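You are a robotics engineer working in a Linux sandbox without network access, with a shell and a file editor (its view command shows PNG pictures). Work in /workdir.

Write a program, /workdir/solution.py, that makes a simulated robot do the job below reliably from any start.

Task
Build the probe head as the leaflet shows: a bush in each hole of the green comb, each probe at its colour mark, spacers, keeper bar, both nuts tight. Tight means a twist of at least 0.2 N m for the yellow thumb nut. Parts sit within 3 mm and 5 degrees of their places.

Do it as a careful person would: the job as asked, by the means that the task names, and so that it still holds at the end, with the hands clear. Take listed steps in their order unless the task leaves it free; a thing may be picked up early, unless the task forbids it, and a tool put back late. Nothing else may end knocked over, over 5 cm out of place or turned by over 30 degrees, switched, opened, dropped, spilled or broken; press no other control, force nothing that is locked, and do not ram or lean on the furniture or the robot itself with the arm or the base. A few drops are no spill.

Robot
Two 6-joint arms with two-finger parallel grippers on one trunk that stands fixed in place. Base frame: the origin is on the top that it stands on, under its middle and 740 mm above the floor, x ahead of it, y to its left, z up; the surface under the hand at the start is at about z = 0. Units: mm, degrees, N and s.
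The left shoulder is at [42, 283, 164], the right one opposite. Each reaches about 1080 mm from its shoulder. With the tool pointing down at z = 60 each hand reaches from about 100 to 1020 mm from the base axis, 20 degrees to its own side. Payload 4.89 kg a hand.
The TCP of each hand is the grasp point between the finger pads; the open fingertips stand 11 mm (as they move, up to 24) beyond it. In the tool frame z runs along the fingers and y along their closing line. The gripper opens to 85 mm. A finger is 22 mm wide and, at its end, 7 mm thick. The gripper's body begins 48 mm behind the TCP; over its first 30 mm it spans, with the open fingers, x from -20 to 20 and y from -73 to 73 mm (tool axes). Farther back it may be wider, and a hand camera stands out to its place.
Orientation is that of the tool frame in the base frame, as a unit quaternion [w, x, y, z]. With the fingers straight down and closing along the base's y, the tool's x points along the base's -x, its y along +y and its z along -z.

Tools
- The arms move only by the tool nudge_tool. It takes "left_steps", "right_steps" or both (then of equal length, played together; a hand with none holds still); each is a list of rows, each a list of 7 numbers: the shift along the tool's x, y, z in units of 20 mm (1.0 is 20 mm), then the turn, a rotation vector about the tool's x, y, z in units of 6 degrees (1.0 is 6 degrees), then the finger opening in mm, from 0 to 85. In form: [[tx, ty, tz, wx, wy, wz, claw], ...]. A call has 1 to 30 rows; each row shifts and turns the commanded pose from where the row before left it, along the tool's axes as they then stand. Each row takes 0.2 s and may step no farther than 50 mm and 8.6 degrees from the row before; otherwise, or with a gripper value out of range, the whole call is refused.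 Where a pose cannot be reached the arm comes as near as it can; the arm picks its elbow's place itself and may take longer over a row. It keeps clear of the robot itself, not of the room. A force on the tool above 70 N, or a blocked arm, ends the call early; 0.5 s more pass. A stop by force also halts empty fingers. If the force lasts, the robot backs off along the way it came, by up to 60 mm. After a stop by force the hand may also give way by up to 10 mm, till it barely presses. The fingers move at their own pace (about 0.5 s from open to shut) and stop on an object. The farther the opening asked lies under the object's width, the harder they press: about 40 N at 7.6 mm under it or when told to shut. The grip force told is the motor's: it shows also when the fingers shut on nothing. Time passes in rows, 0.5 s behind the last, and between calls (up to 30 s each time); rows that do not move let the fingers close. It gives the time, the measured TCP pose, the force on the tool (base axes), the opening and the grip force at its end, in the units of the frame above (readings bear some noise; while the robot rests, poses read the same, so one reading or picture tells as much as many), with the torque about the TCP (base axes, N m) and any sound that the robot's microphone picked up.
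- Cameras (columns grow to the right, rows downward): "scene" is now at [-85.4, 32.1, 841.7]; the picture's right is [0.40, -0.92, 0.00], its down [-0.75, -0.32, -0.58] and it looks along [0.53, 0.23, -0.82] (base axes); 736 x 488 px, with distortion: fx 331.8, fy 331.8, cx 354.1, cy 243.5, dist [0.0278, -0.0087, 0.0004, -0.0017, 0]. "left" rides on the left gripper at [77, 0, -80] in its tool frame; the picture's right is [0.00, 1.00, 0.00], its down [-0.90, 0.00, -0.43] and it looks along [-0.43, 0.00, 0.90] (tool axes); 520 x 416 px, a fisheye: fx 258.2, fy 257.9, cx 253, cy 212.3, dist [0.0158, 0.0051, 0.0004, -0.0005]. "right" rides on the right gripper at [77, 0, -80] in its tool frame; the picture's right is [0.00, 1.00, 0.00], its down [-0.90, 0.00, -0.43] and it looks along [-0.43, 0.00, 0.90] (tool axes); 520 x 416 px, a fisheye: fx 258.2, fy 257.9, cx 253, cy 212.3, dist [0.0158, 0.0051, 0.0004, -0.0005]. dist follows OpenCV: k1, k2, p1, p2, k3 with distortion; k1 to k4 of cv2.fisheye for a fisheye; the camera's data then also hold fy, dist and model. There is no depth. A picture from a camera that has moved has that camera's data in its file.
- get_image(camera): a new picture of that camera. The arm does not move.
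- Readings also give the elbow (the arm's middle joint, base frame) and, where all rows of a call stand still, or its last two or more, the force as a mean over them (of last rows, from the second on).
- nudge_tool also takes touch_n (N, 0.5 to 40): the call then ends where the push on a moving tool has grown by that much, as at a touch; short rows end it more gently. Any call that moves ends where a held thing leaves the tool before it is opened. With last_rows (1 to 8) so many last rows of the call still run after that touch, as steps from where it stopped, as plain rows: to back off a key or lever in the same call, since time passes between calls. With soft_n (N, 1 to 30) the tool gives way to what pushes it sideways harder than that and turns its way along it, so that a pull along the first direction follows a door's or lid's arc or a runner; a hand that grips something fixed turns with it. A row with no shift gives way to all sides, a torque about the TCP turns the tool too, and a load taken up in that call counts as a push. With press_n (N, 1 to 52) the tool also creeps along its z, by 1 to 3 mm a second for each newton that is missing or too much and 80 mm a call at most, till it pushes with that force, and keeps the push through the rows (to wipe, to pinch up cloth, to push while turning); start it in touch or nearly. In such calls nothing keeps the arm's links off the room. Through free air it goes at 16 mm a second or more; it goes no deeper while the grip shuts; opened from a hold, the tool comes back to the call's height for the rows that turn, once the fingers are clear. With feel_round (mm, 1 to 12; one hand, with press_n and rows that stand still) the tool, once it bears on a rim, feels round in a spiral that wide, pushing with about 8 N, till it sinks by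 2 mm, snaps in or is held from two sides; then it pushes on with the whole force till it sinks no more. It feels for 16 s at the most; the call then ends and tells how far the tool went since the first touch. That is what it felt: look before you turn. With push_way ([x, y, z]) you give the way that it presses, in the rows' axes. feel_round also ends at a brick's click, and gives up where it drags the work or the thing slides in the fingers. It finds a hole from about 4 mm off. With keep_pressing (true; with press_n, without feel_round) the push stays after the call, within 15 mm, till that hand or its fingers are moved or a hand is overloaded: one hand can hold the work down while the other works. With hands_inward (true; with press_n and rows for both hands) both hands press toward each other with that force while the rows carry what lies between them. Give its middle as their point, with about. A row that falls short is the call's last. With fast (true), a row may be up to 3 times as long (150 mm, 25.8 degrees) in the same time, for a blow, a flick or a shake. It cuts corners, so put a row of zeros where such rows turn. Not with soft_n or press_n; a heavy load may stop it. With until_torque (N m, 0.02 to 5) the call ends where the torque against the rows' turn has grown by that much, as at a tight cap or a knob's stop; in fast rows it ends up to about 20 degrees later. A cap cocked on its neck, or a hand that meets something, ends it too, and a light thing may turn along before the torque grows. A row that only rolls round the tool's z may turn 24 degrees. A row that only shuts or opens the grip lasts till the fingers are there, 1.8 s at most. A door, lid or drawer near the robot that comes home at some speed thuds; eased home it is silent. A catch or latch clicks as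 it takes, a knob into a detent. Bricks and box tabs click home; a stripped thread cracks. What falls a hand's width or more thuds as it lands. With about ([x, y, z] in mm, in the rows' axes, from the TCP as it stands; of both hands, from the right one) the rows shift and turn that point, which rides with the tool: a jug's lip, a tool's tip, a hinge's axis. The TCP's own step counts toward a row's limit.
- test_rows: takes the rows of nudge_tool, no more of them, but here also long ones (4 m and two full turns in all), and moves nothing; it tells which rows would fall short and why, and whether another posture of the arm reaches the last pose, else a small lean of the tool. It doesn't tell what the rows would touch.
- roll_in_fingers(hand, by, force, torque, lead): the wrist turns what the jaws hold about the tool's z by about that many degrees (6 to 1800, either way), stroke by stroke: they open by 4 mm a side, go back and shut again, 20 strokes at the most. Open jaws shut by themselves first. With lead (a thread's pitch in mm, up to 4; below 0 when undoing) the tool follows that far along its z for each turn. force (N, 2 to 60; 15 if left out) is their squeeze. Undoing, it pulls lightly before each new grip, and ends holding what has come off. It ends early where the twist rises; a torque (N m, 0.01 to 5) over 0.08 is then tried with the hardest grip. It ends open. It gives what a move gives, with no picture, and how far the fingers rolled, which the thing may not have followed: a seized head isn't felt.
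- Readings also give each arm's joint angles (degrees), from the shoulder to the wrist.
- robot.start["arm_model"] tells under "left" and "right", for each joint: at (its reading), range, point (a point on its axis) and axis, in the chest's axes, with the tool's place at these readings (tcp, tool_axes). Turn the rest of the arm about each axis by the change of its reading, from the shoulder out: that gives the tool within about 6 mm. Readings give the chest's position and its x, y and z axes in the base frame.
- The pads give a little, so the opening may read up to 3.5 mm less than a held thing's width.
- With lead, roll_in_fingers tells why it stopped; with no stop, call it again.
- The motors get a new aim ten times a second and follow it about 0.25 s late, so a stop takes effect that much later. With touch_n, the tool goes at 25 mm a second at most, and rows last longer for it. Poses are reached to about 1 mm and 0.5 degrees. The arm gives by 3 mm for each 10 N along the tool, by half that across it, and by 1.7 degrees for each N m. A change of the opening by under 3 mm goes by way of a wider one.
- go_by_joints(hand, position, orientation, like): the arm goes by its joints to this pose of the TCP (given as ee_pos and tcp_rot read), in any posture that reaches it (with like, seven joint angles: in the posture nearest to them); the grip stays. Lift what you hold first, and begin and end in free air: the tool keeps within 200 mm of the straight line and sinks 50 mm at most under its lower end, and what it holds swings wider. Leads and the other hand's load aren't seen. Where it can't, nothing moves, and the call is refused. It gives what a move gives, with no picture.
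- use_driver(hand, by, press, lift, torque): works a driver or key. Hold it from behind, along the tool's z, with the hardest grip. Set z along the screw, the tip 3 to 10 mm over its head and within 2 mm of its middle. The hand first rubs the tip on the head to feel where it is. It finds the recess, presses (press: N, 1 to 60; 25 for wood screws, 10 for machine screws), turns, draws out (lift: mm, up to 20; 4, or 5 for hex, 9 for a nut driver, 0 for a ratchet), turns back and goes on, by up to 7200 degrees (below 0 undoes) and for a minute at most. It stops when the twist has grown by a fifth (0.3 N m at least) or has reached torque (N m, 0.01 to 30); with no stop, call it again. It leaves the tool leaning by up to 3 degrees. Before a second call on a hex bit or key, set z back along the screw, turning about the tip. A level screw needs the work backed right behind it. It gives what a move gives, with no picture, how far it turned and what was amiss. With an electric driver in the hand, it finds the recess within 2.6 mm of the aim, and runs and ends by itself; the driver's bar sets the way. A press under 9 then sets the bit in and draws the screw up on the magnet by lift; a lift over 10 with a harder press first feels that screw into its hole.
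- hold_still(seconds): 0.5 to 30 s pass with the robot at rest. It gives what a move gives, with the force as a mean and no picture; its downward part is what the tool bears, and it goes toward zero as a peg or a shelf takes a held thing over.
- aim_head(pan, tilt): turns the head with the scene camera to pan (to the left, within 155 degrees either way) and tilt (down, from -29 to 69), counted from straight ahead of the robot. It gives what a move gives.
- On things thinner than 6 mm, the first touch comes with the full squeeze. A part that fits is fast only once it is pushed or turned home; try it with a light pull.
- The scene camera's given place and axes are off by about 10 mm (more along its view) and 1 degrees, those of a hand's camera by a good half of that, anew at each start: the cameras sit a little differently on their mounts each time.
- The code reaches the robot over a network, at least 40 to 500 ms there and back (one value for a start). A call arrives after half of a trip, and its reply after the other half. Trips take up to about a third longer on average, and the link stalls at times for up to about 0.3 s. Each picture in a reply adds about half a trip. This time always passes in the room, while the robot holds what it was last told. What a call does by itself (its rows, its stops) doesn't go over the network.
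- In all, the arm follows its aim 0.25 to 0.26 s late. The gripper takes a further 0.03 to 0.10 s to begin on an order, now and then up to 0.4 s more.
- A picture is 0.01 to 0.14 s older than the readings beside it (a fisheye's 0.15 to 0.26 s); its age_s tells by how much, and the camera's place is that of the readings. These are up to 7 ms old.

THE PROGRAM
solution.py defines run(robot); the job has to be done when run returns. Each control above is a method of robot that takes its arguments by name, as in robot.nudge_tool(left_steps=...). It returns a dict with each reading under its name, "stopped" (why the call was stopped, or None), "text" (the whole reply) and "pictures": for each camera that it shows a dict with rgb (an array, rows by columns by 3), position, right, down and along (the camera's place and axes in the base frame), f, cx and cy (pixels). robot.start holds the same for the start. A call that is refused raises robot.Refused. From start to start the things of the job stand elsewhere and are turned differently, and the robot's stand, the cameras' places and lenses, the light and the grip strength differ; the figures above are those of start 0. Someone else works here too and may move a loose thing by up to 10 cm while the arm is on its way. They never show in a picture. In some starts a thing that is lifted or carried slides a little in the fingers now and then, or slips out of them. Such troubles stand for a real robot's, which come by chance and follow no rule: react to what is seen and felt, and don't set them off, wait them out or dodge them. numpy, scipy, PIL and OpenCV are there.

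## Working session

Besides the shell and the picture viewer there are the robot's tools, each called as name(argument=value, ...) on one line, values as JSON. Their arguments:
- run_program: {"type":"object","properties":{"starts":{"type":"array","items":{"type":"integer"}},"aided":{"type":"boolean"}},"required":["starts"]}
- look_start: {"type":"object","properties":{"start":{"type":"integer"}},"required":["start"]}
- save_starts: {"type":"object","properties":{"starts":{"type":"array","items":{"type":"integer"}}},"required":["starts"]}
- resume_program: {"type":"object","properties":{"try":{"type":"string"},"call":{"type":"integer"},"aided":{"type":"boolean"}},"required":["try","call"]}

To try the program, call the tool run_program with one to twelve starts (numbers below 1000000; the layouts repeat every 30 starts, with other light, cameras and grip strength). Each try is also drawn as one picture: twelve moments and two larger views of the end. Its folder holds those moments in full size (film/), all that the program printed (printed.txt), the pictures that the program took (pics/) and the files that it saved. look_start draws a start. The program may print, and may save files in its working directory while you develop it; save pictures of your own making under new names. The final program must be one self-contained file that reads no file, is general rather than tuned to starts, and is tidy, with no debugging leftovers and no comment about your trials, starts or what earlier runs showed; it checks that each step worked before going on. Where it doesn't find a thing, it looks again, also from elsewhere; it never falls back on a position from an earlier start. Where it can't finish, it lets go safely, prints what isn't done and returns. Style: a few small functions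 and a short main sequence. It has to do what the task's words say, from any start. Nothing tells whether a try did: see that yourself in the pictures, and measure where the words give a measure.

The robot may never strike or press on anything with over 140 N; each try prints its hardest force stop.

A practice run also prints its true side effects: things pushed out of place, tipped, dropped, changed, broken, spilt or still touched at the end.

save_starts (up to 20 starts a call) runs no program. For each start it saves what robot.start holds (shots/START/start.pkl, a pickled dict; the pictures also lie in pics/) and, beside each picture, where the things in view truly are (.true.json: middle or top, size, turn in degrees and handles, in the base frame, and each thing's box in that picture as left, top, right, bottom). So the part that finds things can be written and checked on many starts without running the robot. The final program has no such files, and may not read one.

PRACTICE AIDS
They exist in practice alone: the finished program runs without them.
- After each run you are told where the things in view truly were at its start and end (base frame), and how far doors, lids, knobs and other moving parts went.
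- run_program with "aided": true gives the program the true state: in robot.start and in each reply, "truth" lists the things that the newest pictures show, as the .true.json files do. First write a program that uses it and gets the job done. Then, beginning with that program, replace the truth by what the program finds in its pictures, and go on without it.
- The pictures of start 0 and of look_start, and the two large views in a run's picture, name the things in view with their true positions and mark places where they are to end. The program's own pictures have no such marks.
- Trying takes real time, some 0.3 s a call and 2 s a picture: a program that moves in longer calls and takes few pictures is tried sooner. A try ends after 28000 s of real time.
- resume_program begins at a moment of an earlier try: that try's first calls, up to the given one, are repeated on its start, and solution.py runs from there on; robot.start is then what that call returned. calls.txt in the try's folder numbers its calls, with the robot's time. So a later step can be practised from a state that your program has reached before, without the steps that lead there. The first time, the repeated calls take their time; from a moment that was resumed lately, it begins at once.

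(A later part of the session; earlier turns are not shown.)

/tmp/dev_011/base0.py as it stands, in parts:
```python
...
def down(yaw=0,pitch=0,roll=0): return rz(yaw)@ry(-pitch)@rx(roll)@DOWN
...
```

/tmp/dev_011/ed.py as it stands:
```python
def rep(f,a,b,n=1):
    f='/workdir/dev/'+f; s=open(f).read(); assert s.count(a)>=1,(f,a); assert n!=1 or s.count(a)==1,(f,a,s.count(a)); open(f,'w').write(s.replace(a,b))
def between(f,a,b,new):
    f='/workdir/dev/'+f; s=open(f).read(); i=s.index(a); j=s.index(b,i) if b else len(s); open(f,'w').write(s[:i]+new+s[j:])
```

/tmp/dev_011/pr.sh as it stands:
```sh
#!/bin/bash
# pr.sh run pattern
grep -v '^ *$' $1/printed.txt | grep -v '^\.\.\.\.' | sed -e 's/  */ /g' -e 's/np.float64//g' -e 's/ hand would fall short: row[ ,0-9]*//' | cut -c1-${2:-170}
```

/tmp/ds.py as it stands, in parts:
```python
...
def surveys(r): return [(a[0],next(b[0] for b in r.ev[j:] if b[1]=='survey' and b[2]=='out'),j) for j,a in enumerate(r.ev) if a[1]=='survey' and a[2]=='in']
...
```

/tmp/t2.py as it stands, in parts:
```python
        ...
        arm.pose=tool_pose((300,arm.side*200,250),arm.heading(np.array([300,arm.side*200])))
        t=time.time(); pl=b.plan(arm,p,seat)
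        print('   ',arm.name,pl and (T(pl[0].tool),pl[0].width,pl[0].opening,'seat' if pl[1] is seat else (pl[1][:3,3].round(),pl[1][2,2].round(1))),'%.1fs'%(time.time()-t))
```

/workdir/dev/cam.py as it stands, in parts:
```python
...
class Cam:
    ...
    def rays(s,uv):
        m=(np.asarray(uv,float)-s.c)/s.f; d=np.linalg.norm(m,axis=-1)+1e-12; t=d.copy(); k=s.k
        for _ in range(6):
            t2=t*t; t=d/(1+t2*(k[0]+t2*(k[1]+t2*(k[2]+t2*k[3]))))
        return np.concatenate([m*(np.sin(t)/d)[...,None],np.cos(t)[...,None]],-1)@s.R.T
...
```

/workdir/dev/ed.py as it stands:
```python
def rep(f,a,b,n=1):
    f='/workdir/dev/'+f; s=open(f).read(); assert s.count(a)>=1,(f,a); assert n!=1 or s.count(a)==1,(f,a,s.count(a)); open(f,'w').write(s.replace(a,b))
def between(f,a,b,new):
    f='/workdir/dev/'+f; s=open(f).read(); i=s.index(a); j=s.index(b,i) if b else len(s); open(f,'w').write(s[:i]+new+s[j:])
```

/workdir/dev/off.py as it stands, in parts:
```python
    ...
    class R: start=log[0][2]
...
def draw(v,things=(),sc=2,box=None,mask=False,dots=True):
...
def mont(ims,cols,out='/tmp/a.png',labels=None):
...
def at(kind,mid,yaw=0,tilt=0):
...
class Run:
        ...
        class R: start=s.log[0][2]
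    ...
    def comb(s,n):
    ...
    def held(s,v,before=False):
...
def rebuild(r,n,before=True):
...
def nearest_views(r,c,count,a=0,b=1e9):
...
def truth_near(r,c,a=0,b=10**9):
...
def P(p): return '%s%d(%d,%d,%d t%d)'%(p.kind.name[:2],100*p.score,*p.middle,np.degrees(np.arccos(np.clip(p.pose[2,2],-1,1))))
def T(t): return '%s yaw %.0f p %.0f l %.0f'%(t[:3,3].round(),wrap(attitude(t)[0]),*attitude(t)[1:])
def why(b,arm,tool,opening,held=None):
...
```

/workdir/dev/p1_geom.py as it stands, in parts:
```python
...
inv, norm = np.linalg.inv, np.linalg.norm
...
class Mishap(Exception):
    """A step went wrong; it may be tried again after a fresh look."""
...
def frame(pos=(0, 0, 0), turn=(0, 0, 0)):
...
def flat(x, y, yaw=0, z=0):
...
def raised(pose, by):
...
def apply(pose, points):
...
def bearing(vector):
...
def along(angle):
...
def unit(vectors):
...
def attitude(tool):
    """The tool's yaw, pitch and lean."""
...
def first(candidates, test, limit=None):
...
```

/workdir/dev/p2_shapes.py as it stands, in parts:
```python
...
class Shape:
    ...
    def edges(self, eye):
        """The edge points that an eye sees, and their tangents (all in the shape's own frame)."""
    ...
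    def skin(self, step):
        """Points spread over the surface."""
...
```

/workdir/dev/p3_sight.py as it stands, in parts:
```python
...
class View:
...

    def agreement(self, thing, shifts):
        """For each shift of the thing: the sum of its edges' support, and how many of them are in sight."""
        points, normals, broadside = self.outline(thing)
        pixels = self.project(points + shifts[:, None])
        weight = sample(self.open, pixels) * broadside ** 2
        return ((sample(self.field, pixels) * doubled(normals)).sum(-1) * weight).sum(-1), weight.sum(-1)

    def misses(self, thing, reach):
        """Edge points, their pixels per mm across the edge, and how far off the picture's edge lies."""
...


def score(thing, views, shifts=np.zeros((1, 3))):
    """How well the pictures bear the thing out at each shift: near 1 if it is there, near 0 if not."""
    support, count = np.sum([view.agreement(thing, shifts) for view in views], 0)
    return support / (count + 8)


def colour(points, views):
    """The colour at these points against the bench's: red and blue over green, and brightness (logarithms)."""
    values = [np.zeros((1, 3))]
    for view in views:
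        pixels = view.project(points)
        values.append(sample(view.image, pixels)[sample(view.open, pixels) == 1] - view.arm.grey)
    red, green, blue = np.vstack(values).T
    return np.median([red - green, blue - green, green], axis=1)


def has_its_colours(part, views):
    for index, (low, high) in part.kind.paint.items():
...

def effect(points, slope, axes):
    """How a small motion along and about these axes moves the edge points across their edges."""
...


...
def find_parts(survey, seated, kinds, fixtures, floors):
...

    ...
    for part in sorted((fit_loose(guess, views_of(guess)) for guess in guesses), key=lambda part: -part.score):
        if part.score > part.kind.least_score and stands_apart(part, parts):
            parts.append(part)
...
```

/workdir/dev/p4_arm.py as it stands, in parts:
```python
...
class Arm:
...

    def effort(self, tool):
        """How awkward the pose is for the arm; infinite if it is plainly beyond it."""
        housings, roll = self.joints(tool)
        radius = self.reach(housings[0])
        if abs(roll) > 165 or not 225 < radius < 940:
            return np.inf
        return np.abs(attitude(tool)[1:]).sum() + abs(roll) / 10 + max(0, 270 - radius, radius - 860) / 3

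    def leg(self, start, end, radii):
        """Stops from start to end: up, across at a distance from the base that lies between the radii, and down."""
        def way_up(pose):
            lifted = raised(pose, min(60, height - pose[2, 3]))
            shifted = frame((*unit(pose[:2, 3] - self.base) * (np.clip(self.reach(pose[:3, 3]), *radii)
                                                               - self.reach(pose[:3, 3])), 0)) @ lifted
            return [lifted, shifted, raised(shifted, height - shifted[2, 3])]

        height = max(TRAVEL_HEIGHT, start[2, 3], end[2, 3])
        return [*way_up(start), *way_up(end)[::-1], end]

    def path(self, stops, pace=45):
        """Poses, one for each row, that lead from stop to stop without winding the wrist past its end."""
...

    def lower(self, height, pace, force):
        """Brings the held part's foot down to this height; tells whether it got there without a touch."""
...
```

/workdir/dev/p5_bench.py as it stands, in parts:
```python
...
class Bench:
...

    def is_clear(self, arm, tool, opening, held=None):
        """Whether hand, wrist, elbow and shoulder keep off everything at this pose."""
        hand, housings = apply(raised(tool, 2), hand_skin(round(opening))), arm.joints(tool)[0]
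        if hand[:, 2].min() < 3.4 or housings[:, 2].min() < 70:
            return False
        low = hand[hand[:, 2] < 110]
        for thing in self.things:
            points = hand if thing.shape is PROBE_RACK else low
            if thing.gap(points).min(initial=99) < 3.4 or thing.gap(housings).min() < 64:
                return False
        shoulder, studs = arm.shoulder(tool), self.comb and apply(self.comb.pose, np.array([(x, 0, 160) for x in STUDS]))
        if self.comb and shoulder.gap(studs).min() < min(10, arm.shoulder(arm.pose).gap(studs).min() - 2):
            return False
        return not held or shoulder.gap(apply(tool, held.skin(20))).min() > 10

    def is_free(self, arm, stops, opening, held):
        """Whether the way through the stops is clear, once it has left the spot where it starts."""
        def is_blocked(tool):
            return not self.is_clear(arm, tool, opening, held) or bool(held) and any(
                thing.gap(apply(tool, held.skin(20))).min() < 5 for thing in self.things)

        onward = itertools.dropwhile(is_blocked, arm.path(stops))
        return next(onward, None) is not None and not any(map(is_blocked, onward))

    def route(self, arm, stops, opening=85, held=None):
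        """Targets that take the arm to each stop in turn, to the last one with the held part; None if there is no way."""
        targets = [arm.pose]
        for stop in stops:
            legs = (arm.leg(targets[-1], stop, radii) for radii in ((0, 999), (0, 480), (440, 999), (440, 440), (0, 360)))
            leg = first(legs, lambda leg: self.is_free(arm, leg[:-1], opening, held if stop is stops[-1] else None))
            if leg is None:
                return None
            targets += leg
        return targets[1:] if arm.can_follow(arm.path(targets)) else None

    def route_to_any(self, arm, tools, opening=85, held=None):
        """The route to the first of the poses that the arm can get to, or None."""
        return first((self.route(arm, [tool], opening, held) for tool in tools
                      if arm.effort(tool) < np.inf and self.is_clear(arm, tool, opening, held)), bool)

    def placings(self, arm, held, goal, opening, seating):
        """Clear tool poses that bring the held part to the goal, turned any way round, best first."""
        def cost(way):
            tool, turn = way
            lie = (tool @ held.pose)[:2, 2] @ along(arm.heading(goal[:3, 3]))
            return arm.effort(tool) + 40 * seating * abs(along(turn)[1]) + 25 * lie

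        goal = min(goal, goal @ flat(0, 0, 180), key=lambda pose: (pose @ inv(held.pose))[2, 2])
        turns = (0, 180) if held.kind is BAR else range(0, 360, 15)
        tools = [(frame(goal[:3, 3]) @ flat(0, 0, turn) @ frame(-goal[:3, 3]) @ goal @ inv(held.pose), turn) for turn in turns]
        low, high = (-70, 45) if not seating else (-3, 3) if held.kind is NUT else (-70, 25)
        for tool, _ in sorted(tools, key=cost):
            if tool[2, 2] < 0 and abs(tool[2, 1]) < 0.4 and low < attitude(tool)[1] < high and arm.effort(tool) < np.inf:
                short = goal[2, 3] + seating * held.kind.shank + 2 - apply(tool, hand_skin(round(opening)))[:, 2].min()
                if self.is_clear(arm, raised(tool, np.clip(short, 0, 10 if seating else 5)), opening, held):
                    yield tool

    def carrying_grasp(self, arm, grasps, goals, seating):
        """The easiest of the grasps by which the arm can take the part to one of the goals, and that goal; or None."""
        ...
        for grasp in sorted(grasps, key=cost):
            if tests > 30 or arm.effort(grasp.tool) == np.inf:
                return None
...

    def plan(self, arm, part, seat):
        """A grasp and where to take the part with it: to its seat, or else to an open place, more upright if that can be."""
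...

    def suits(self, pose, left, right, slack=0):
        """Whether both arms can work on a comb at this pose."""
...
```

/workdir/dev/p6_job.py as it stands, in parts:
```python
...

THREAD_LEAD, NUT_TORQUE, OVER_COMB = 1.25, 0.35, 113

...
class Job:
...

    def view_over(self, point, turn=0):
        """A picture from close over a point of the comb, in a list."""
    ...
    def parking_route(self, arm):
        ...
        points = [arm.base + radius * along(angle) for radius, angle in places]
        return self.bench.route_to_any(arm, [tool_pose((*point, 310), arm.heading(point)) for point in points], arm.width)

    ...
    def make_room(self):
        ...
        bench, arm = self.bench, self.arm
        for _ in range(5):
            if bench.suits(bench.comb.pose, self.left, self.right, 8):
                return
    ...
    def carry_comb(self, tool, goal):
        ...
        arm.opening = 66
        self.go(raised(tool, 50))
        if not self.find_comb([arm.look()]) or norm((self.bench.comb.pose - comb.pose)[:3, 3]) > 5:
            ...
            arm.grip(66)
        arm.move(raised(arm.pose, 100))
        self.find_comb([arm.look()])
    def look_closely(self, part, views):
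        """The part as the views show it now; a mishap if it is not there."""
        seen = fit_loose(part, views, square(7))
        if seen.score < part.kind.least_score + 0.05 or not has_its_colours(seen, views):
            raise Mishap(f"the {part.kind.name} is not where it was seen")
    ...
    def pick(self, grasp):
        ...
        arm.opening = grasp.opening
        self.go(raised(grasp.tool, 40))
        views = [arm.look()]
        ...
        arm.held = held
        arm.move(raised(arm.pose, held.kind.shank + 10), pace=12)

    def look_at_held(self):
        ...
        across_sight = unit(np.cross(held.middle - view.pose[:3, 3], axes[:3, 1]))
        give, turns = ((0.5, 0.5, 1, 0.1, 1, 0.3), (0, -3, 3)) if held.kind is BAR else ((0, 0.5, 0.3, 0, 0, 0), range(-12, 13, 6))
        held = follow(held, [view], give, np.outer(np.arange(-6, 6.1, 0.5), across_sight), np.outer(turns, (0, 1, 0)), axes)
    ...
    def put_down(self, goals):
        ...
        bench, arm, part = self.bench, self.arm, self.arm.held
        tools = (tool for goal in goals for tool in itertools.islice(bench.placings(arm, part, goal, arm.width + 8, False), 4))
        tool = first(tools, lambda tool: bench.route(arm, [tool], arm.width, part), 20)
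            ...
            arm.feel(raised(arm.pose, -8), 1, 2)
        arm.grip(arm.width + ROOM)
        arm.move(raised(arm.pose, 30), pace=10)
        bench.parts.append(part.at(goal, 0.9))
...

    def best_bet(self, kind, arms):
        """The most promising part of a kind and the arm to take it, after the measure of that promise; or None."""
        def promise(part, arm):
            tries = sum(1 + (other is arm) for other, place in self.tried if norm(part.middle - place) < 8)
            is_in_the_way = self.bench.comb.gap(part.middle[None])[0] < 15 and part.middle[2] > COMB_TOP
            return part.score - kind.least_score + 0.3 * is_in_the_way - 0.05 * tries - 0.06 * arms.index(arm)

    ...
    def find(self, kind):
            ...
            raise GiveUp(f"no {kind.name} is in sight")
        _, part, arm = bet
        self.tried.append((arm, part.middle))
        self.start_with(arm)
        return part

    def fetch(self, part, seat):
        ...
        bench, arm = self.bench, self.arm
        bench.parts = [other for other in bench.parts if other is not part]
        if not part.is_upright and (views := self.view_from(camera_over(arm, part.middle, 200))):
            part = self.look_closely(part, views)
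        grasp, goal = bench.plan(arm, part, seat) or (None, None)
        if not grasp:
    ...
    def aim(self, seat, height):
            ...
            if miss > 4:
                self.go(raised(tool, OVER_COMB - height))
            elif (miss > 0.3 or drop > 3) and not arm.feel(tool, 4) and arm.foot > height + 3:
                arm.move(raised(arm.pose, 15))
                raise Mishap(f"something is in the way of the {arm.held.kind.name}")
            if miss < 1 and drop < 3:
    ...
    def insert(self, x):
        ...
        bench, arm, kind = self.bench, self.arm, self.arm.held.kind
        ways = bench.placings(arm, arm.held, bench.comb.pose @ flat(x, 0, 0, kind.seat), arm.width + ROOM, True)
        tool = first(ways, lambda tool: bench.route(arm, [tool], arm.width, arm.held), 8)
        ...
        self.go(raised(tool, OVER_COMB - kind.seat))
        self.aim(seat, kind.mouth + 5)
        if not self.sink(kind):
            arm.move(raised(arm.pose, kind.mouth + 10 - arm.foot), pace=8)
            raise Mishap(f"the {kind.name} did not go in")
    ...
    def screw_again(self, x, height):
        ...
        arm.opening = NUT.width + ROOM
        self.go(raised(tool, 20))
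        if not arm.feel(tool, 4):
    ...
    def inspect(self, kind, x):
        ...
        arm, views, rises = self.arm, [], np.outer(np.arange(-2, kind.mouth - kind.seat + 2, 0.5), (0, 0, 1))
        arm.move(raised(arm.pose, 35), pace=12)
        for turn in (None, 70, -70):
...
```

```bash
cd /workdir; export OMP_NUM_THREADS=1; cat > /tmp/t7.py <<'E'
exec(open('/workdir/dev/off.py').read())
r=Run('012_start6')
def seg(p,a,b): t=np.clip((p-a)@(b-a)/((b-a)@(b-a)),0,1); return norm(p-a-t[:,None]*(b-a),axis=1)
for n in (498,794):
    job=rebuild(r,n-1,True); arm=job.left; b=job.bench
    st=[e for e in r.ev if e[0]<n and e[3]['arms']['left'][3]][-1][3]; held=Thing(BAR.shape,st['arms']['left'][3][1],BAR)
    print(n,T(arm.pose),r.log[n][2]['left_joint angles'] if 'left_joint angles' in r.log[n][2] else '', r.log[n][2]['left_elbow'],r.log[n][2]['left_ee_pos'])
    p=arm.pose
    for i,row in enumerate(r.log[n][1]['left_steps'][:15]):
        p=p@frame(np.array(row[:3])*20,np.array(row[3:6])*6); pts=apply(p,held.skin(10)); hs,_=arm.joints(p)
        ac=np.append(along(arm.heading(hs[0])+90),0); off=-138*ac
        d=seg(pts,np.append(arm.base,164)+off,hs[3]+off)
        print('  ',i+1,T(p),'shoulder %.0f upper %.0f'%(arm.shoulder(p).gap(pts).min(),d.min()),pts[d.argmin()].round(),'elbow',hs[3].round(),why(b,arm,p,30,held))
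print(r.R.start['arm_model']['left'])
E
python /tmp/t7.py
```

```text
498 [197. 569.  56.] yaw 90 p -30 l 1 [-110.5, -25.2, 0.0, 131.1, 76.8, 81.2, 16.6] [133.9, 253.3, 548.6] [161.4, 637.1, 183.9]
   1 [197. 569.  76.] yaw 90 p -30 l 1 shoulder 28 upper 107 [198. 419.  57.] elbow [ 57. 289. 568.] []
   2 [197. 569.  96.] yaw 90 p -30 l 1 shoulder 18 upper 87 [198. 419.  77.] elbow [ 57. 272. 562.] []
   3 [197. 569. 116.] yaw 90 p -30 l 1 shoulder -2 upper 67 [198. 419.  97.] elbow [ 57. 257. 556.] ['shoulder-held']
   4 [197. 569. 139.] yaw 90 p -30 l 1 shoulder -25 upper 44 [198. 419. 120.] elbow [ 57. 243. 550.] ['shoulder-held']
   5 [197. 569. 162.] yaw 90 p -30 l 1 shoulder -48 upper 21 [198. 419. 143.] elbow [ 56. 233. 545.] ['shoulder-held']
   6 [197. 569. 185.] yaw 90 p -30 l 1 shoulder -65 upper 2 [198. 419. 166.] elbow [ 56. 225. 541.] ['shoulder-held']
   7 [193. 581. 185.] yaw 98 p -30 l 1 shoulder -63 upper 4 [198. 431. 166.] elbow [ 71. 228. 543.] ['shoulder-held']
   8 [187. 594. 185.] yaw 105 p -30 l 1 shoulder -64 upper 17 [212. 446. 166.] elbow [ 85. 231. 544.] ['shoulder-held']
   9 [180. 607. 185.] yaw 113 p -30 l 0 shoulder -64 upper 32 [224. 463. 166.] elbow [ 98. 235. 545.] ['shoulder-held']
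   10 [172. 619. 185.] yaw 120 p -30 l 0 shoulder -50 upper 48 [235. 482. 166.] elbow [111. 239. 545.] ['shoulder-held']
   11 [164. 631. 185.] yaw 128 p -30 l 0 shoulder -38 upper 64 [243. 503. 166.] elbow [124. 243. 545.] ['shoulder-held']
   12 [154. 642. 185.] yaw 135 p -30 l 0 shoulder -26 upper 80 [242. 533. 166.] elbow [137. 248. 545.] ['shoulder-held']
   13 [143. 654. 185.] yaw 143 p -30 l 0 shoulder -15 upper 95 [237. 563. 166.] elbow [149. 253. 544.] ['shoulder-held']
   14 [131. 664. 185.] yaw 150 p -30 l 0 shoulder -2 upper 110 [228. 591. 166.] elbow [161. 258. 544.] ['shoulder-held']
   15 [118. 674. 185.] yaw 158 p -30 l 0 shoulder 7 upper 125 [215. 618. 166.] elbow [174. 264. 543.] ['shoulder-held']
794 [346. 283. 186.] yaw 23 p -31 l 0 [31.1, -1.9, 0.0, 110.8, 83.2, 88.8, 19.1] [47.1, 422.6, 588.1] [280.8, 124.3, 200.6]
   1 [341. 262. 186.] yaw 19 p -31 l 0 shoulder 29 upper 118 [163. 216. 161.] elbow [  1. 418. 585.] []
   2 [334. 240. 186.] yaw 15 p -30 l 0 shoulder 35 upper 123 [153. 208. 160.] elbow [  6. 422. 586.] []
   3 [326. 219. 186.] yaw 11 p -30 l 0 shoulder 41 upper 129 [143. 199. 160.] elbow [ 11. 426. 586.] []
   4 [316. 199. 186.] yaw 7 p -30 l 0 shoulder 47 upper 135 [132. 191. 167.] elbow [ 16. 428. 587.] []
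   5 [304. 179. 185.] yaw 3 p -30 l 0 shoulder 53 upper 141 [121. 184. 166.] elbow [ 22. 430. 587.] []
   6 [291. 159. 185.] yaw -1 p -30 l 0 shoulder 59 upper 146 [108. 177. 166.] elbow [ 28. 431. 588.] []
   7 [277. 140. 185.] yaw -5 p -29 l 0 shoulder 65 upper 152 [ 95. 171. 165.] elbow [ 33. 432. 588.] []
   8 [260. 122. 185.] yaw -9 p -29 l 0 shoulder 71 upper 158 [ 82. 165. 164.] elbow [ 38. 431. 588.] []
   9 [261. 122. 163.] yaw -9 p -29 l 0 shoulder 71 upper 159 [ 82. 165. 142.] elbow [ 47. 427. 589.] []
   10 [261. 122. 140.] yaw -9 p -29 l 0 shoulder 71 upper 164 [ 82. 165. 120.] elbow [ 58. 421. 589.] []
   11 [261. 122. 140.] yaw -9 p -29 l 0 shoulder 71 upper 164 [ 82. 165. 120.] elbow [ 58. 421. 589.] []
   12 [261. 122. 140.] yaw -9 p -29 l 0 shoulder 71 upper 164 [ 82. 165. 120.] elbow [ 58. 421. 589.] []
{'at': [-26.12, -9.33, 0.0, 91.16, 81.83, 89.99, -26.12], 'range': [[-170.0, 170.0], [-95.0, 112.0], [0.0, 0.0], [2.0, 164.0], [-66.0, 273.0], [-170.0, 170.0], [-175.0, 175.0]], 'point': [[60.0, 420.0, 0.0], [120.8, 296.1, 0.0], [120.8, 296.1, 0.0], [1.2, 383.4, 419.4], [349.6, 554.2, 475.1], [405.5, 440.2, 475.1], [495.3, 484.2, 375.1]], 'axis': [[0.0, 0.0, -1.0], [-0.4403, 0.8979, 0.0], [0.0, 0.0, 0.0], [-0.4403, 0.8979, 0.0], [0.4403, -0.8979, 0.0], [0.8979, 0.4403, 0.0], [0.0, 0.0001, 1.0]], 'slides': [False, False, False, False, False, False, False], 'tcp': [495.3, 484.2, 233.1], 'tool_axes': [[-1.0, 0.0, 0.0], [0.0, 1.0, -0.0001], [0.0, -0.0001, -1.0]]}
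```

View /workdir/runs/012_start6/film.png

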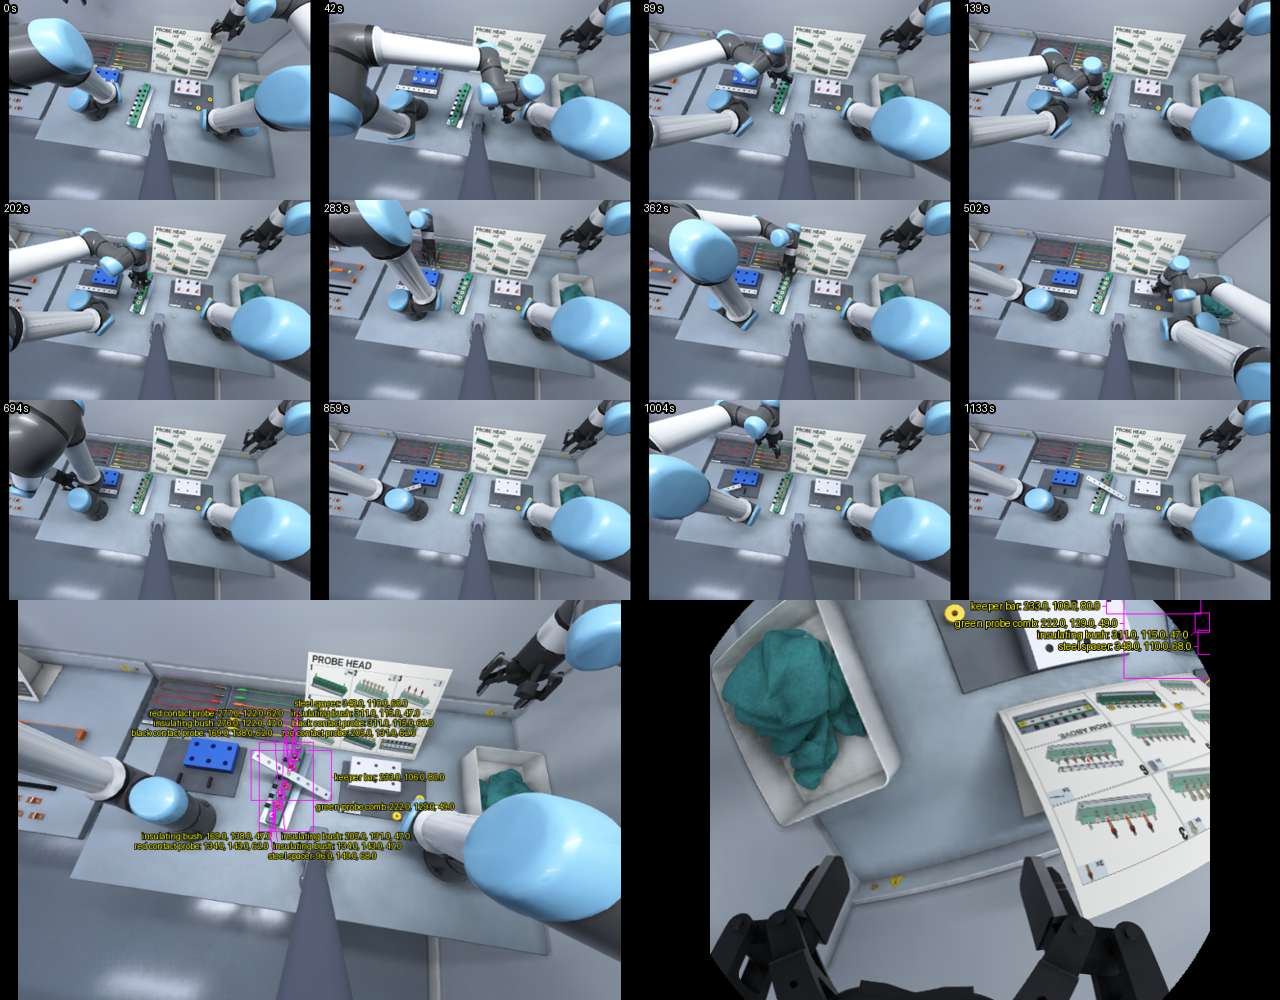

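```bash
cd /workdir/dev; export OMP_NUM_THREADS=1; cp -r /workdir/dev /tmp/dev_012; cat > /tmp/m7.py <<'E'
exec(open('/workdir/dev/ed.py').read())
# ---- arm
between('p4_arm.py','    def effort','    def path','''    def effort(self, tool):
        """How awkward the pose is for the arm; infinite if it is plainly beyond it."""
        housings, roll = self.joints(tool)
        radius, stretch = self.reach(housings[0]), norm(housings[2] - (*self.base, SHOULDER_HEIGHT))
        if abs(roll) > 165 or radius < 215 or stretch > UPPER_ARM + FOREARM - 5:
            return np.inf
        return np.abs(attitude(tool)[1:]).sum() + abs(roll) / 10 + max(0, 280 - radius, stretch - 760) / 3

    def leg(self, start, end, lift, radii):
        """Stops from start to end: up by the lift, across at a distance from the base between the radii, and down."""
        def way_up(pose):
            lifted, radius = raised(pose, np.clip(TRAVEL_HEIGHT - pose[2, 3], 0, lift)), self.reach(pose[:3, 3])
            shifted = frame((*unit(pose[:2, 3] - self.base) * (np.clip(radius, *radii) - radius), 0)) @ lifted
            return [lifted, shifted, raised(shifted, max(TRAVEL_HEIGHT, start[2, 3], end[2, 3]) - shifted[2, 3])]

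        return [*way_up(start), *way_up(end)[::-1], end]

''')
rep('p4_arm.py','''    def lower(self''','''    def draw_back(self, by):
        """Lifts the hand off its work, as far as the arm reaches."""
        self.play(self.rows(self.path([self.pose, raised(self.pose, np.clip(TRAVEL_HEIGHT - self.pose[2, 3], 0, by))], 12))
                  + self.rest(2))

    def lower(self''')
# ---- bench
between('p5_bench.py','    def is_clear','    def placings','''    def is_clear(self, arm, tool, opening, held=None):
        """Whether the arm reaches this pose and keeps off everything there; a plan has to leave more room than a move."""
        hand, housings = apply(raised(tool, 2), hand_skin(round(opening))), arm.joints(tool)[0]
        room, low = 2 if arm.held else 3.4, hand[hand[:, 2] < 110]
        if hand[:, 2].min() < room or housings[:, 2].min() < 70 or arm.effort(tool) == np.inf:
            return False
        for thing in self.things:
            points = hand if thing.shape is PROBE_RACK else low
            if thing.gap(points).min(initial=99) < room or thing.gap(housings).min() < 50 + 4 * room:
                return False
        shoulder, studs = arm.shoulder(tool), self.comb and apply(self.comb.pose, np.array([(x, 0, 160) for x in STUDS]))
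        return not self.comb or shoulder.gap(studs).min() > min(3 * room, arm.shoulder(arm.pose).gap(studs).min() - 2)

    def is_free(self, arm, stops, opening, held):
        """Whether the way through the stops is clear; its first poses may still be in the tight spot where it starts."""
        for index, tool in enumerate(arm.path(stops)):
            load = apply(tool, held.skin(20)) if held else None
            if held and arm.shoulder(tool).gap(load).min() < (3 if arm.held else 10):
                return False
            is_clear = self.is_clear(arm, tool, opening) and not (held and min(thing.gap(load).min() for thing in self.things) < 5)
            if not is_clear and (index > 3 or has_left):
                return False
            has_left = is_clear
        return has_left

    def route(self, arm, stops, opening=85, held=None):
        """Targets that take the arm to each stop in turn, to the last one with the held part; None if there is no way."""
        targets = [arm.pose]
        for stop in stops:
            legs = (arm.leg(targets[-1], stop, lift, radii) for lift in (TRAVEL_HEIGHT, 60)
                    for radii in ((0, 999), (0, 780), (0, 480), (440, 999), (440, 440), (0, 360)))
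            leg = first(legs, lambda leg: self.is_free(arm, leg[:-1], opening, held if stop is stops[-1] else None))
            if leg is None or not arm.can_follow(arm.path(targets + leg)):
                return None
            targets += leg
        return targets[1:]

''')
rep('p5_bench.py','def is_clear(self, arm, tool, opening, held=None):','def is_clear(self, arm, tool, opening):')
rep('p5_bench.py','''        for index, tool in enumerate(arm.path(stops)):
            load =''','''        has_left = False
        for index, tool in enumerate(arm.path(stops)):
            load =''')
between('p5_bench.py','    def placings','    def carrying_grasp','''    def placings(self, arm, held, goal, opening, seating):
        """Clear tool poses that bring the held part to the goal, turned any way round, best first."""
        def cost(turn):
            lie = (tools[turn] @ held.pose)[:2, 2] @ along(arm.heading(goal[:3, 3]))
            return arm.effort(tools[turn]) + 40 * seating * abs(along(turn)[1]) + 25 * lie

        goal = min(goal, goal @ flat(0, 0, 180), key=lambda pose: (pose @ inv(held.pose))[2, 2])
        pivot, tool = frame((goal @ (0, 0, held.kind.length / 2, 1))[:3]), goal @ inv(held.pose)
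        tools = {turn: pivot @ flat(0, 0, turn) @ inv(pivot) @ tool for turn in range(0, 360, 180 if held.kind is BAR else 15)}
        low, high = (-71, 45) if not seating else (-3, 3) if held.kind is NUT else (-71, 25)
        slack = 12 if arm.held else 0
        if tool[2, 2] < 0 and abs(tool[2, 1]) < 0.4 and low - slack < attitude(tool)[1] < high + slack:
            short = goal[2, 3] + seating * held.kind.shank + 2 - apply(tool, hand_skin(round(opening)))[:, 2].min()
            for turn in sorted(tools, key=cost):
                if self.is_clear(arm, raised(tools[turn], np.clip(short, 0, 10 if seating else 5)), opening):
                    yield tools[turn]

''')
rep('p5_bench.py','if tests > 30 or arm.effort(grasp.tool) == np.inf:','if tests > 30:')
between('p5_bench.py','    def plan(','    def suits','''    def plan(self, arm, part, seat, may_move):
        """A grasp and where to take the part with it: to its seat, or else to an open place, more upright if that can be."""
        grasps, rests = firm_grasps(part), part.kind.rests
        as_it_is = min(rests, key=lambda rest: abs(rest[2, 2] - part.pose[2, 2]))
        plan = self.carrying_grasp(arm, grasps, [seat], True)
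        if may_move:
            for rest in [rest for rest in rests if 0.5 < rest[2, 2] - as_it_is[2, 2] < 1.5] + [as_it_is]:
                plan = plan or self.carrying_grasp(arm, grasps, self.open_places(arm, part, rest), False)
            plan = plan or self.carrying_grasp(arm, tight_grasps(part), self.open_places(arm, part, as_it_is), False)
        return plan

    def open_places(self, arm, part, rest):
        """A few poses on the open bench for a part that is to rest in this way."""
        def room(points):
            return np.min([thing.gap(points) for thing in self.things], axis=0)

        spots = np.array([(x, y, 4) for x in range(110, 470, 20) for y in range(-400, 720, 20)], float)
        spots = spots[np.abs(arm.reach(spots) - 520) < 120]
        spots = spots[np.argsort(norm(spots - part.middle, axis=1) - 8 * room(spots).clip(None, 75))[:90:3]]
        poses = (flat(x, y, yaw) @ rest for x, y, _ in spots for yaw in range(0, 180, 30 if part.kind is BAR else 180))
        return list(itertools.islice((pose for pose in poses if room(apply(pose, part.kind.shape.skin(15))).min() > 15), 6))

''')
# ---- sight
between('p3_sight.py','    def agreement','    def misses','''    def agreement(self, thing, shifts):
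        """For each shift of the thing and each of its edge points: the picture's support, and how much that counts."""
        points, normals, broadside = self.outline(thing)
        pixels = self.project(points + shifts[:, None])
        weight = sample(self.open, pixels) * broadside ** 2
        return np.array([(sample(self.field, pixels) * doubled(normals)).sum(-1) * weight, weight])

''')
between('p3_sight.py','def score(','def colour(','''def score(thing, views, shifts=np.zeros((1, 3))):
    """How well the pictures bear the thing out at each shift: near 1 if it is there, near 0 if not."""
    support, count = sum(view.agreement(thing, shifts).sum(-1) for view in views)
    return support / (count + 8)


def shows_all_round(part, views):
    """Whether both flanks and both ends of a part show edges, as far as they are in sight."""
    sums = np.full((2, 4), [[0.5], [2]])
    for view in views:
        points, tangents = part.shape.edges((inv(part.pose) @ view.pose)[:3, 3])
        sides = np.where(np.abs(tangents[:, 2]) > 0.7, points[:, 1] > 0, 2 + (points[:, 2] > part.kind.length / 2))
        sums += view.agreement(part, np.zeros((1, 3)))[:, 0] @ np.eye(4)[sides]
    return (sums[0] / sums[1]).min() > 0.08


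''')
rep('p3_sight.py','''def effect(points''','''def is_real(part, views):
    """Whether a fitted part is really there."""
    if part.kind is BAR or abs(part.pose[2, 2]) > 0.9:
        return part.score > part.kind.least_score + 0.1 and has_its_colours(part, views)
    return part.score > part.kind.least_score and has_its_colours(part, views) and shows_all_round(part, views)


def effect(points''')
rep('p3_sight.py','if part.score > part.kind.least_score and stands_apart(part, parts):','if views_of(part) and is_real(part, views_of(part)) and stands_apart(part, parts):')
# ---- job
rep('p6_job.py','THREAD_LEAD, NUT_TORQUE, OVER_COMB = 1.25, 0.35, 113','THREAD_LEAD, NUT_TORQUE = 1.25, 0.35')
between('p6_job.py','    def go(','    def view_over','''    def go(self, tools, over=TRAVEL_HEIGHT):
        """Moves over the first of the poses that the hand can get to and gives that pose; a mishap if there is none."""
        arm = self.arm
        for tool in itertools.islice(tools, 20):
            if targets := self.bench.route(arm, [tool], arm.opening or arm.width, arm.held):
                arm.move(*targets[:-2], raised(tool, min(over, targets[-2][2, 3] - tool[2, 3])))
                return tool
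        raise Mishap(f"the {arm.name} hand finds no clear way")

    def view_from(self, tools):
        """A picture from the first of the poses that can be reached, in a list; none if there is no such pose."""
        arm = self.arm
        if not arm.held and arm.opening < 85:
            arm.draw_back(60)
            arm.opening = 85
        targets = self.bench.route_to_any(arm, tools)
        if not targets:
            return []
        arm.move(*targets)
        view = arm.look()
        return [view.mask(arm.held.at(view.tool @ arm.held.pose)) if arm.held else view]

''')
rep('p5_bench.py','''    def placings(''','''    def route_to_any(self, arm, tools):
        """The route to the first of the poses that the hand can get to as it is, or None."""
        opening = arm.opening or arm.width
        return first((self.route(arm, [tool], opening, arm.held) for tool in tools if self.is_clear(arm, tool, opening)), bool)

    def placings(''')
rep('p6_job.py','arm.heading(point)) for point in points], arm.width)','arm.heading(point)) for point in points])')
rep('p6_job.py','self.go(raised(tool, 50))','self.go([tool], 50)')
rep('p6_job.py','''        seen = fit_loose(part, views, square(7))
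        if seen.score < part.kind.least_score + 0.05 or not has_its_colours(seen, views):''','''        seen = fit_loose(part, views, square(10))
        if not is_real(seen, views):''')
rep('p6_job.py','self.go(raised(grasp.tool, 40))','self.go([grasp.tool], 40)')
rep('p6_job.py','(0, -3, 3)) if held.kind is BAR','range(-12, 13, 3)) if held.kind is BAR')
between('p6_job.py','''        tools = (tool for goal in goals for tool in itertools.islice(bench.placings''','        arm.grip(arm.width + ROOM)\n        arm.move(raised(arm.pose, 30)','''        goal = self.go(tool for goal in goals
                       for tool in itertools.islice(bench.placings(arm, part, goal, arm.width + 8, False), 4)) @ part.pose
        self.look_at_held()
        if arm.feel(raised(goal @ inv(arm.held.pose), 4), 6):
            arm.feel(raised(arm.pose, -8), 1, 2)
''')
rep('p6_job.py','arm.move(raised(arm.pose, 30), pace=10)','arm.draw_back(30)')
rep('p6_job.py','0.05 * tries - 0.06 * arms.index(arm)','0.05 * tries - 0.04 * arms.index(arm)')
rep('p6_job.py','''        _, part, arm = bet
        self.tried.append((arm, part.middle))
        self.start_with(arm)
        return part''','''        self.start_with(bet[2])
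        return bet[1]''')
rep('p6_job.py','''            tries = sum(1 + (other is arm) for other, place in self.tried if norm(part.middle - place) < 8)
''','''            tries = len(self.arms_tried(part)) + self.arms_tried(part).count(arm)
''')
rep('p6_job.py','''    def best_bet(''','''    def arms_tried(self, part):
        return [arm for arm, place in self.tried if norm(part.middle - place) < 8]

    def best_bet(''')
rep('p6_job.py','''        bench.parts = [other for other in bench.parts if other is not part]
''','''        bench.parts = [other for other in bench.parts if other is not part]
        may_move = arm in self.arms_tried(part) or not part.is_upright
        self.tried.append((arm, part.middle))
''')
rep('p6_job.py','bench.plan(arm, part, seat) or','bench.plan(arm, part, seat, may_move) or')
rep('p6_job.py','self.go(raised(tool, OVER_COMB - height))','self.go([tool])')
rep('p6_job.py','''                arm.move(raised(arm.pose, 15))
''','''                arm.draw_back(15)
''')
between('p6_job.py','''        ways = bench.placings(arm, arm.held''','        self.aim(seat','''        tool = self.go(bench.placings(arm, arm.held, bench.comb.pose @ flat(x, 0, 0, kind.seat), arm.width + ROOM, True))
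        seat = flat(x, 0, bearing((inv(bench.comb.pose) @ tool @ arm.held.pose)[:, 0]), kind.seat)
''')
rep('p6_job.py','arm.move(raised(arm.pose, kind.mouth + 10 - arm.foot), pace=8)','arm.draw_back(kind.mouth + 10 - arm.foot)')
rep('p6_job.py','self.go(raised(tool, 20))','self.go([tool], 20)')
rep('p6_job.py','arm.move(raised(arm.pose, 35), pace=12)','arm.draw_back(35)')
rep('p6_job.py','arm.move(raised(arm.pose, held.kind.shank + 10), pace=12)','arm.draw_back(held.kind.shank + 10)')
rep('p6_job.py','arm.move(raised(arm.pose, 100))','arm.draw_back(100)')
rep('p6_job.py','''        for _ in range(5):
            if not self.find_comb([self.look_at_held()])''','''        for _ in range(6):
            if not self.find_comb([self.look_at_held()])''')
E
python /tmp/m7.py; ./build.sh tail.py; sed -i 's/pl=b.plan(arm,p,seat)/pl=b.plan(arm,p,seat,True)/; 1s|.*|exec(open("/workdir/dev/off.py").read())|' /tmp/t2.py; time python /tmp/t2.py
```

```text
1495 ../solution.py
10 ['bl44(356,-44,8 t82)'] [273, 274, 276, 275]
    left ('[345. -40.  15.] yaw -90 p -2 l 0', np.float64(79.0), 85, (array([310.,  20.,   4.]), np.float64(0.1))) 0.5s
    right ('[345. -40.  15.] yaw 90 p 2 l 0', np.float64(79.0), 85, (array([310.,  20.,   4.]), np.float64(0.1))) 0.5s
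12 [] [294, 294, 295, 295]Traceback (most recent call last):
  File "/tmp/t2.py", line 8, in <module>
    p=min(ps,key=lambda p:norm(p.middle-c)); seat=b.comb.pose@flat(90,0,0,kind.seat)
ValueError: min() iterable argument is empty

real	0m11.606s
user	0m10.903s
sys	0m0.684s
```

```bash
cd /workdir/dev; export OMP_NUM_THREADS=1; cat > /tmp/t3.py <<'E'
exec(open("/workdir/dev/off.py").read())
def shows_all_round(part, views):
    sums = np.full((2, 4), [[0.5], [2]])
    for view in views:
        points, tangents = part.shape.edges((inv(part.pose) @ view.pose)[:3, 3])
        sides = np.where(np.abs(tangents[:, 2]) > 0.7, points[:, 1] > 0, 2 + (points[:, 2] > part.kind.length / 2))
        sums += view.agreement(part, np.zeros((1, 3)))[:, 0] @ np.eye(4)[sides]
    print('    ',P(part),sums[0]/sums[1],sums[1]); return True
for s,kind,c in ((10,BLACK_PROBE,(345,-45,8)),(12,RED_PROBE,(361,297,8)),(15,RED_PROBE,(480,188,8))):
    r=Run(f'011_start{s}'); c=np.array(c,float); job=rebuild(r,len(r.log)-3); b=job.bench
    vs=[r.view(n) for n in nearest_views(r,c,4,truth_near(r,c)[-1][0])]; print(s)
    ps=find_parts(Survey(vs,*(c[:2]+((-80,-80),(80,80)))),[],(kind,),[t for t in b.things if t.kind in (None,BAR)],FLOORS)
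E
python /tmp/t3.py
```

```text
10
     bl44(356,-44,8 t82) [0.42 0.61 0.44 0.24] [98.1  98.1  28.05 50.5 ]
     bl42(354,-45,16 t76) [0.38 0.59 0.49 0.18] [100.52 100.52  15.97  48.63]
     bl31(355,-44,8 t87) [0.39 0.4  0.02 0.21] [84.62 84.62 19.31 60.17]
     bl27(355,-48,8 t98) [ 0.3   0.4  -0.21  0.17] [97.68 97.68 17.25 50.89]
     bl24(333,-52,16 t84) [ 0.63  0.35 -0.06 -0.31] [84.84 84.84 20.39 59.88]
     bl23(340,-51,8 t85) [ 0.56  0.38 -0.05 -0.3 ] [85.41 85.41 20.21 59.61]
12
     re49(372,295,8 t79) [ 0.64  0.7   0.07 -0.03] [100.6  100.6   18.56  48.64]
     re34(369,296,16 t95) [ 0.79  0.27 -0.17 -0.09] [95.09 95.09 17.79 53.96]
     re28(366,298,8 t95) [ 0.77  0.28 -0.18 -0.4 ] [95.55 95.55 17.64 53.74]
15
     re42(480,176,8 t83) [ 0.58  0.56  0.3  -0.06] [100.56 100.56  16.26  51.47]
     re36(479,176,16 t85) [ 0.55  0.54  0.09 -0.13] [100.6  100.6   19.09  56.5 ]
     re26(481,181,24 t86) [ 0.48  0.43 -0.11 -0.31] [97.23 97.23 17.3  50.25]
```

```bash
cd /workdir/dev; export OMP_NUM_THREADS=1; cat > /tmp/m8.py <<'E'
exec(open('/workdir/dev/ed.py').read())
between('p3_sight.py','def is_real','def effect','''def is_real(part, views):
    """Whether a fitted part is really there; any straight edges look rather like the flanks of a lying one."""
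    is_lying = abs(part.pose[2, 2]) < 0.9
    return (part.score > part.kind.least_score + 0.1 * (not is_lying) and has_its_colours(part, views)
            and (not is_lying or part.kind.shape is PROBE or shows_all_round(part, views)))


''')
E
python /tmp/m8.py; time python /tmp/t2.py; cd ..; for s in 1 5 12 2; do dev/pr.sh runs/012_start$s 400 | grep "survey" | grep " re\| bl" | head -1; done
```

```text
10 ['bl44(356,-44,8 t82)', 'bl24(333,-52,16 t84)'] [273, 274, 276, 275]
    left ('[345. -40.  15.] yaw -90 p -2 l 0', np.float64(79.0), 85, (array([310.,  20.,   4.]), np.float64(0.1))) 0.3s
    right ('[345. -40.  15.] yaw 90 p 2 l 0', np.float64(79.0), 85, (array([310.,  20.,   4.]), np.float64(0.1))) 0.3s
12 ['re49(372,295,8 t79)'] [294, 294, 295, 295]
    left ('[371. 290.  31.] yaw -5 p 2 l 15', np.float64(16.2), np.float64(24.2), (array([390., 240.,   4.]), np.float64(0.1))) 0.8s
    right ('[372. 290.  31.] yaw -5 p -2 l 15', np.float64(16.2), np.float64(24.2), (array([350.,  20.,   4.]), np.float64(0.1))) 1.0s
15 ['re42(480,176,8 t83)', 're26(481,181,24 t86)'] [286, 286, 282, 286]
    left ('[473. 188.  15.] yaw -1 p -2 l 0', np.float64(79.0), 85, (array([370., 180.,   4.]), np.float64(0.1))) 0.3s
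    right ('[473. 188.  15.] yaw -1 p -2 l 0', np.float64(79.0), 85, (array([130.,  80.,   4.]), np.float64(0.1))) 0.3s
5 ['bu46(479,162,3 t180)'] [277, 291, 292, 278]
    left ('[465. 158.  41.] yaw 18 p 30 l 0', np.float64(16.0), np.float64(29.0), (array([431., 240.,   8.]), np.float64(0.1))) 0.5s
    right ('[465. 158.  41.] yaw 18 p 30 l 0', np.float64(16.0), np.float64(29.0), (array([171., 180.,   8.]), np.float64(0.1))) 0.4s
1 ['bu80(435,547,12 t84)'] [185, 185, 183, 182]
    left ('[433. 545.  31.] yaw 42 p 10 l 0', np.float64(24.0), np.float64(37.0), (array([351., 680.,   8.]), np.float64(0.1))) 0.2s
    right ('[429. 541.  32.] yaw -138 p -45 l 0', np.float64(24.0), np.float64(32.0), (array([191., 200.,   8.]), np.float64(0.1))) 0.5s
19 ['bu70(483,332,12 t84)', 'bu50(455,359,20 t83)'] [201, 195, 201, 203]
    left ('[481. 334.  31.] yaw -46 p 10 l 0', np.float64(24.0), np.float64(37.0), (array([411., 260.,   8.]), np.float64(0.1))) 0.2s
    right ('[481. 334.  31.] yaw 134 p -10 l 0', np.float64(24.0), np.float64(37.0), (array([371., 120.,   8.]), np.float64(0.1))) 0.3s
#219 377s survey nu77(297,-111) sp61(311,13) bl58(428,-65) re58(368,-124) bl58(428,-124) re58(368,-65) bl55(428,-4) re55(367,-5) spT90_46(241,-70) (14 cpu)
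#249 359s survey nu81(295,-324) nu78(158,-257) sp68(280,-191) re65(367,-165) bl64(427,-165) re62(367,-105) re61(367,-225) bl58(427,-105) bl56(428,-225) spT88_41(293,-43) (13 cpu)
#247 442s survey nuT83_44(526,481) nuT75_33(524,452) nu82(173,-197) nu77(140,-111) re63(367,-125) re63(367,-65) sp62(322,-14) sp60(238,-42) bl60(427,-65) re60(367,-5) bl56(427,-5) bl55(427,-126) (13 cpu)
real	0m36.330s
user	0m35.233s
sys	0m1.052s
```

```bash
cd /workdir/dev; export OMP_NUM_THREADS=1; cat > /tmp/t8.py <<'E'
exec(open("/workdir/dev/off.py").read())
exec(open('/tmp/ds.py').read().split('import os')[1].split("if __name")[0])
r=Run('012_start6'); print([ (i,t['centre'],t['yaw'],t['tilt']) for i,l in enumerate(r.log) for t in l[2].get('truth') or [] if 'keeper' in t['name'] and i in (504,505,513,514,515,787,805,816,817,818,819,820)])
ims=[]
for a,b,j in surveys(r)[-8::7]+surveys(r)[-9:-8]:
    ns=[n for n in r.pics if a<n<=b]; vs=[r.view(n) for n in ns]; eyes=np.array([v.pose[:2,3] for v in vs]); area=np.array([eyes.min(0)-90,eyes.max(0)+90]); print(a,b,len(vs),area.round().tolist())
    res=[]
    for z in (0,18,38,56,76):
        thing=Thing(BAR.shape,flat(0,0,0,z),BAR); t=time.time()
        guesses=Survey(vs,*area,3).peaks([thing.at(flat(0,0,yaw)@thing.pose) for yaw in range(0,180,3)],6)
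        best=max((fit(g,vs,(10,10,15,3,3,10),(5,4,3,2,2)) for g in guesses),key=lambda g:g.score,default=thing)
        print('   ',z,P(best),'%.1fs'%(time.time()-t)); res.append(best)
    best=max(res,key=lambda g:g.score)
    ims+=[draw(v,[best],1) for v in vs[:3]]
mont(ims,3)
E
rm /tmp/a.png; python /tmp/t8.py
```

```text
[(504, [171.0, 559.0, 18.0], -65.0, 6), (505, [171.0, 559.0, 18.0], -65.0, 6), (513, [171.0, 559.0, 18.0], -65.0, 6), (514, [171.0, 559.0, 18.0], -65.0, 6), (515, [171.0, 559.0, 18.0], -65.0, 6), (787, [171.0, 559.0, 18.0], -66.0, 6), (805, [233.0, 106.0, 80.0], 77.0, 24), (816, [233.0, 106.0, 80.0], 77.0, 24), (817, [233.0, 106.0, 80.0], 77.0, 24), (818, [233.0, 106.0, 80.0], 77.0, 24), (819, [233.0, 106.0, 80.0], 77.0, 24), (820, [233.0, 106.0, 80.0], 77.0, 24)]
563 572 3 [[7.0, 340.0], [377.0, 689.0]]
    0 ke84(170,558,18 t6) 0.7s
    18 ke84(170,558,18 t6) 0.9s
    38 ke16(168,556,36 t10) 0.6s
    56 ke16(361,479,61 t1) 0.8s
    76 ke20(353,477,81 t5) 0.8s
806 818 4 [[69.0, -53.0], [440.0, 295.0]]
    0 ke12(412,151,0 t1) 0.6s
    18 ke6(408,150,20 t3) 0.7s
    38 ke6(407,145,41 t2) 0.7s
    56 ke13(223,125,59 t10) 0.7s
    76 ke4(396,156,79 t3) 0.7s
532 541 3 [[5.0, 339.0], [376.0, 690.0]]
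    0 ke84(170,557,18 t6) 0.7s
    18 ke84(170,557,18 t6) 0.8s
    38 ke14(169,555,38 t3) 0.7s
    56 ke0(0,0,60 t0) 0.7s
    76 ke19(355,476,77 t5) 0.8s
```

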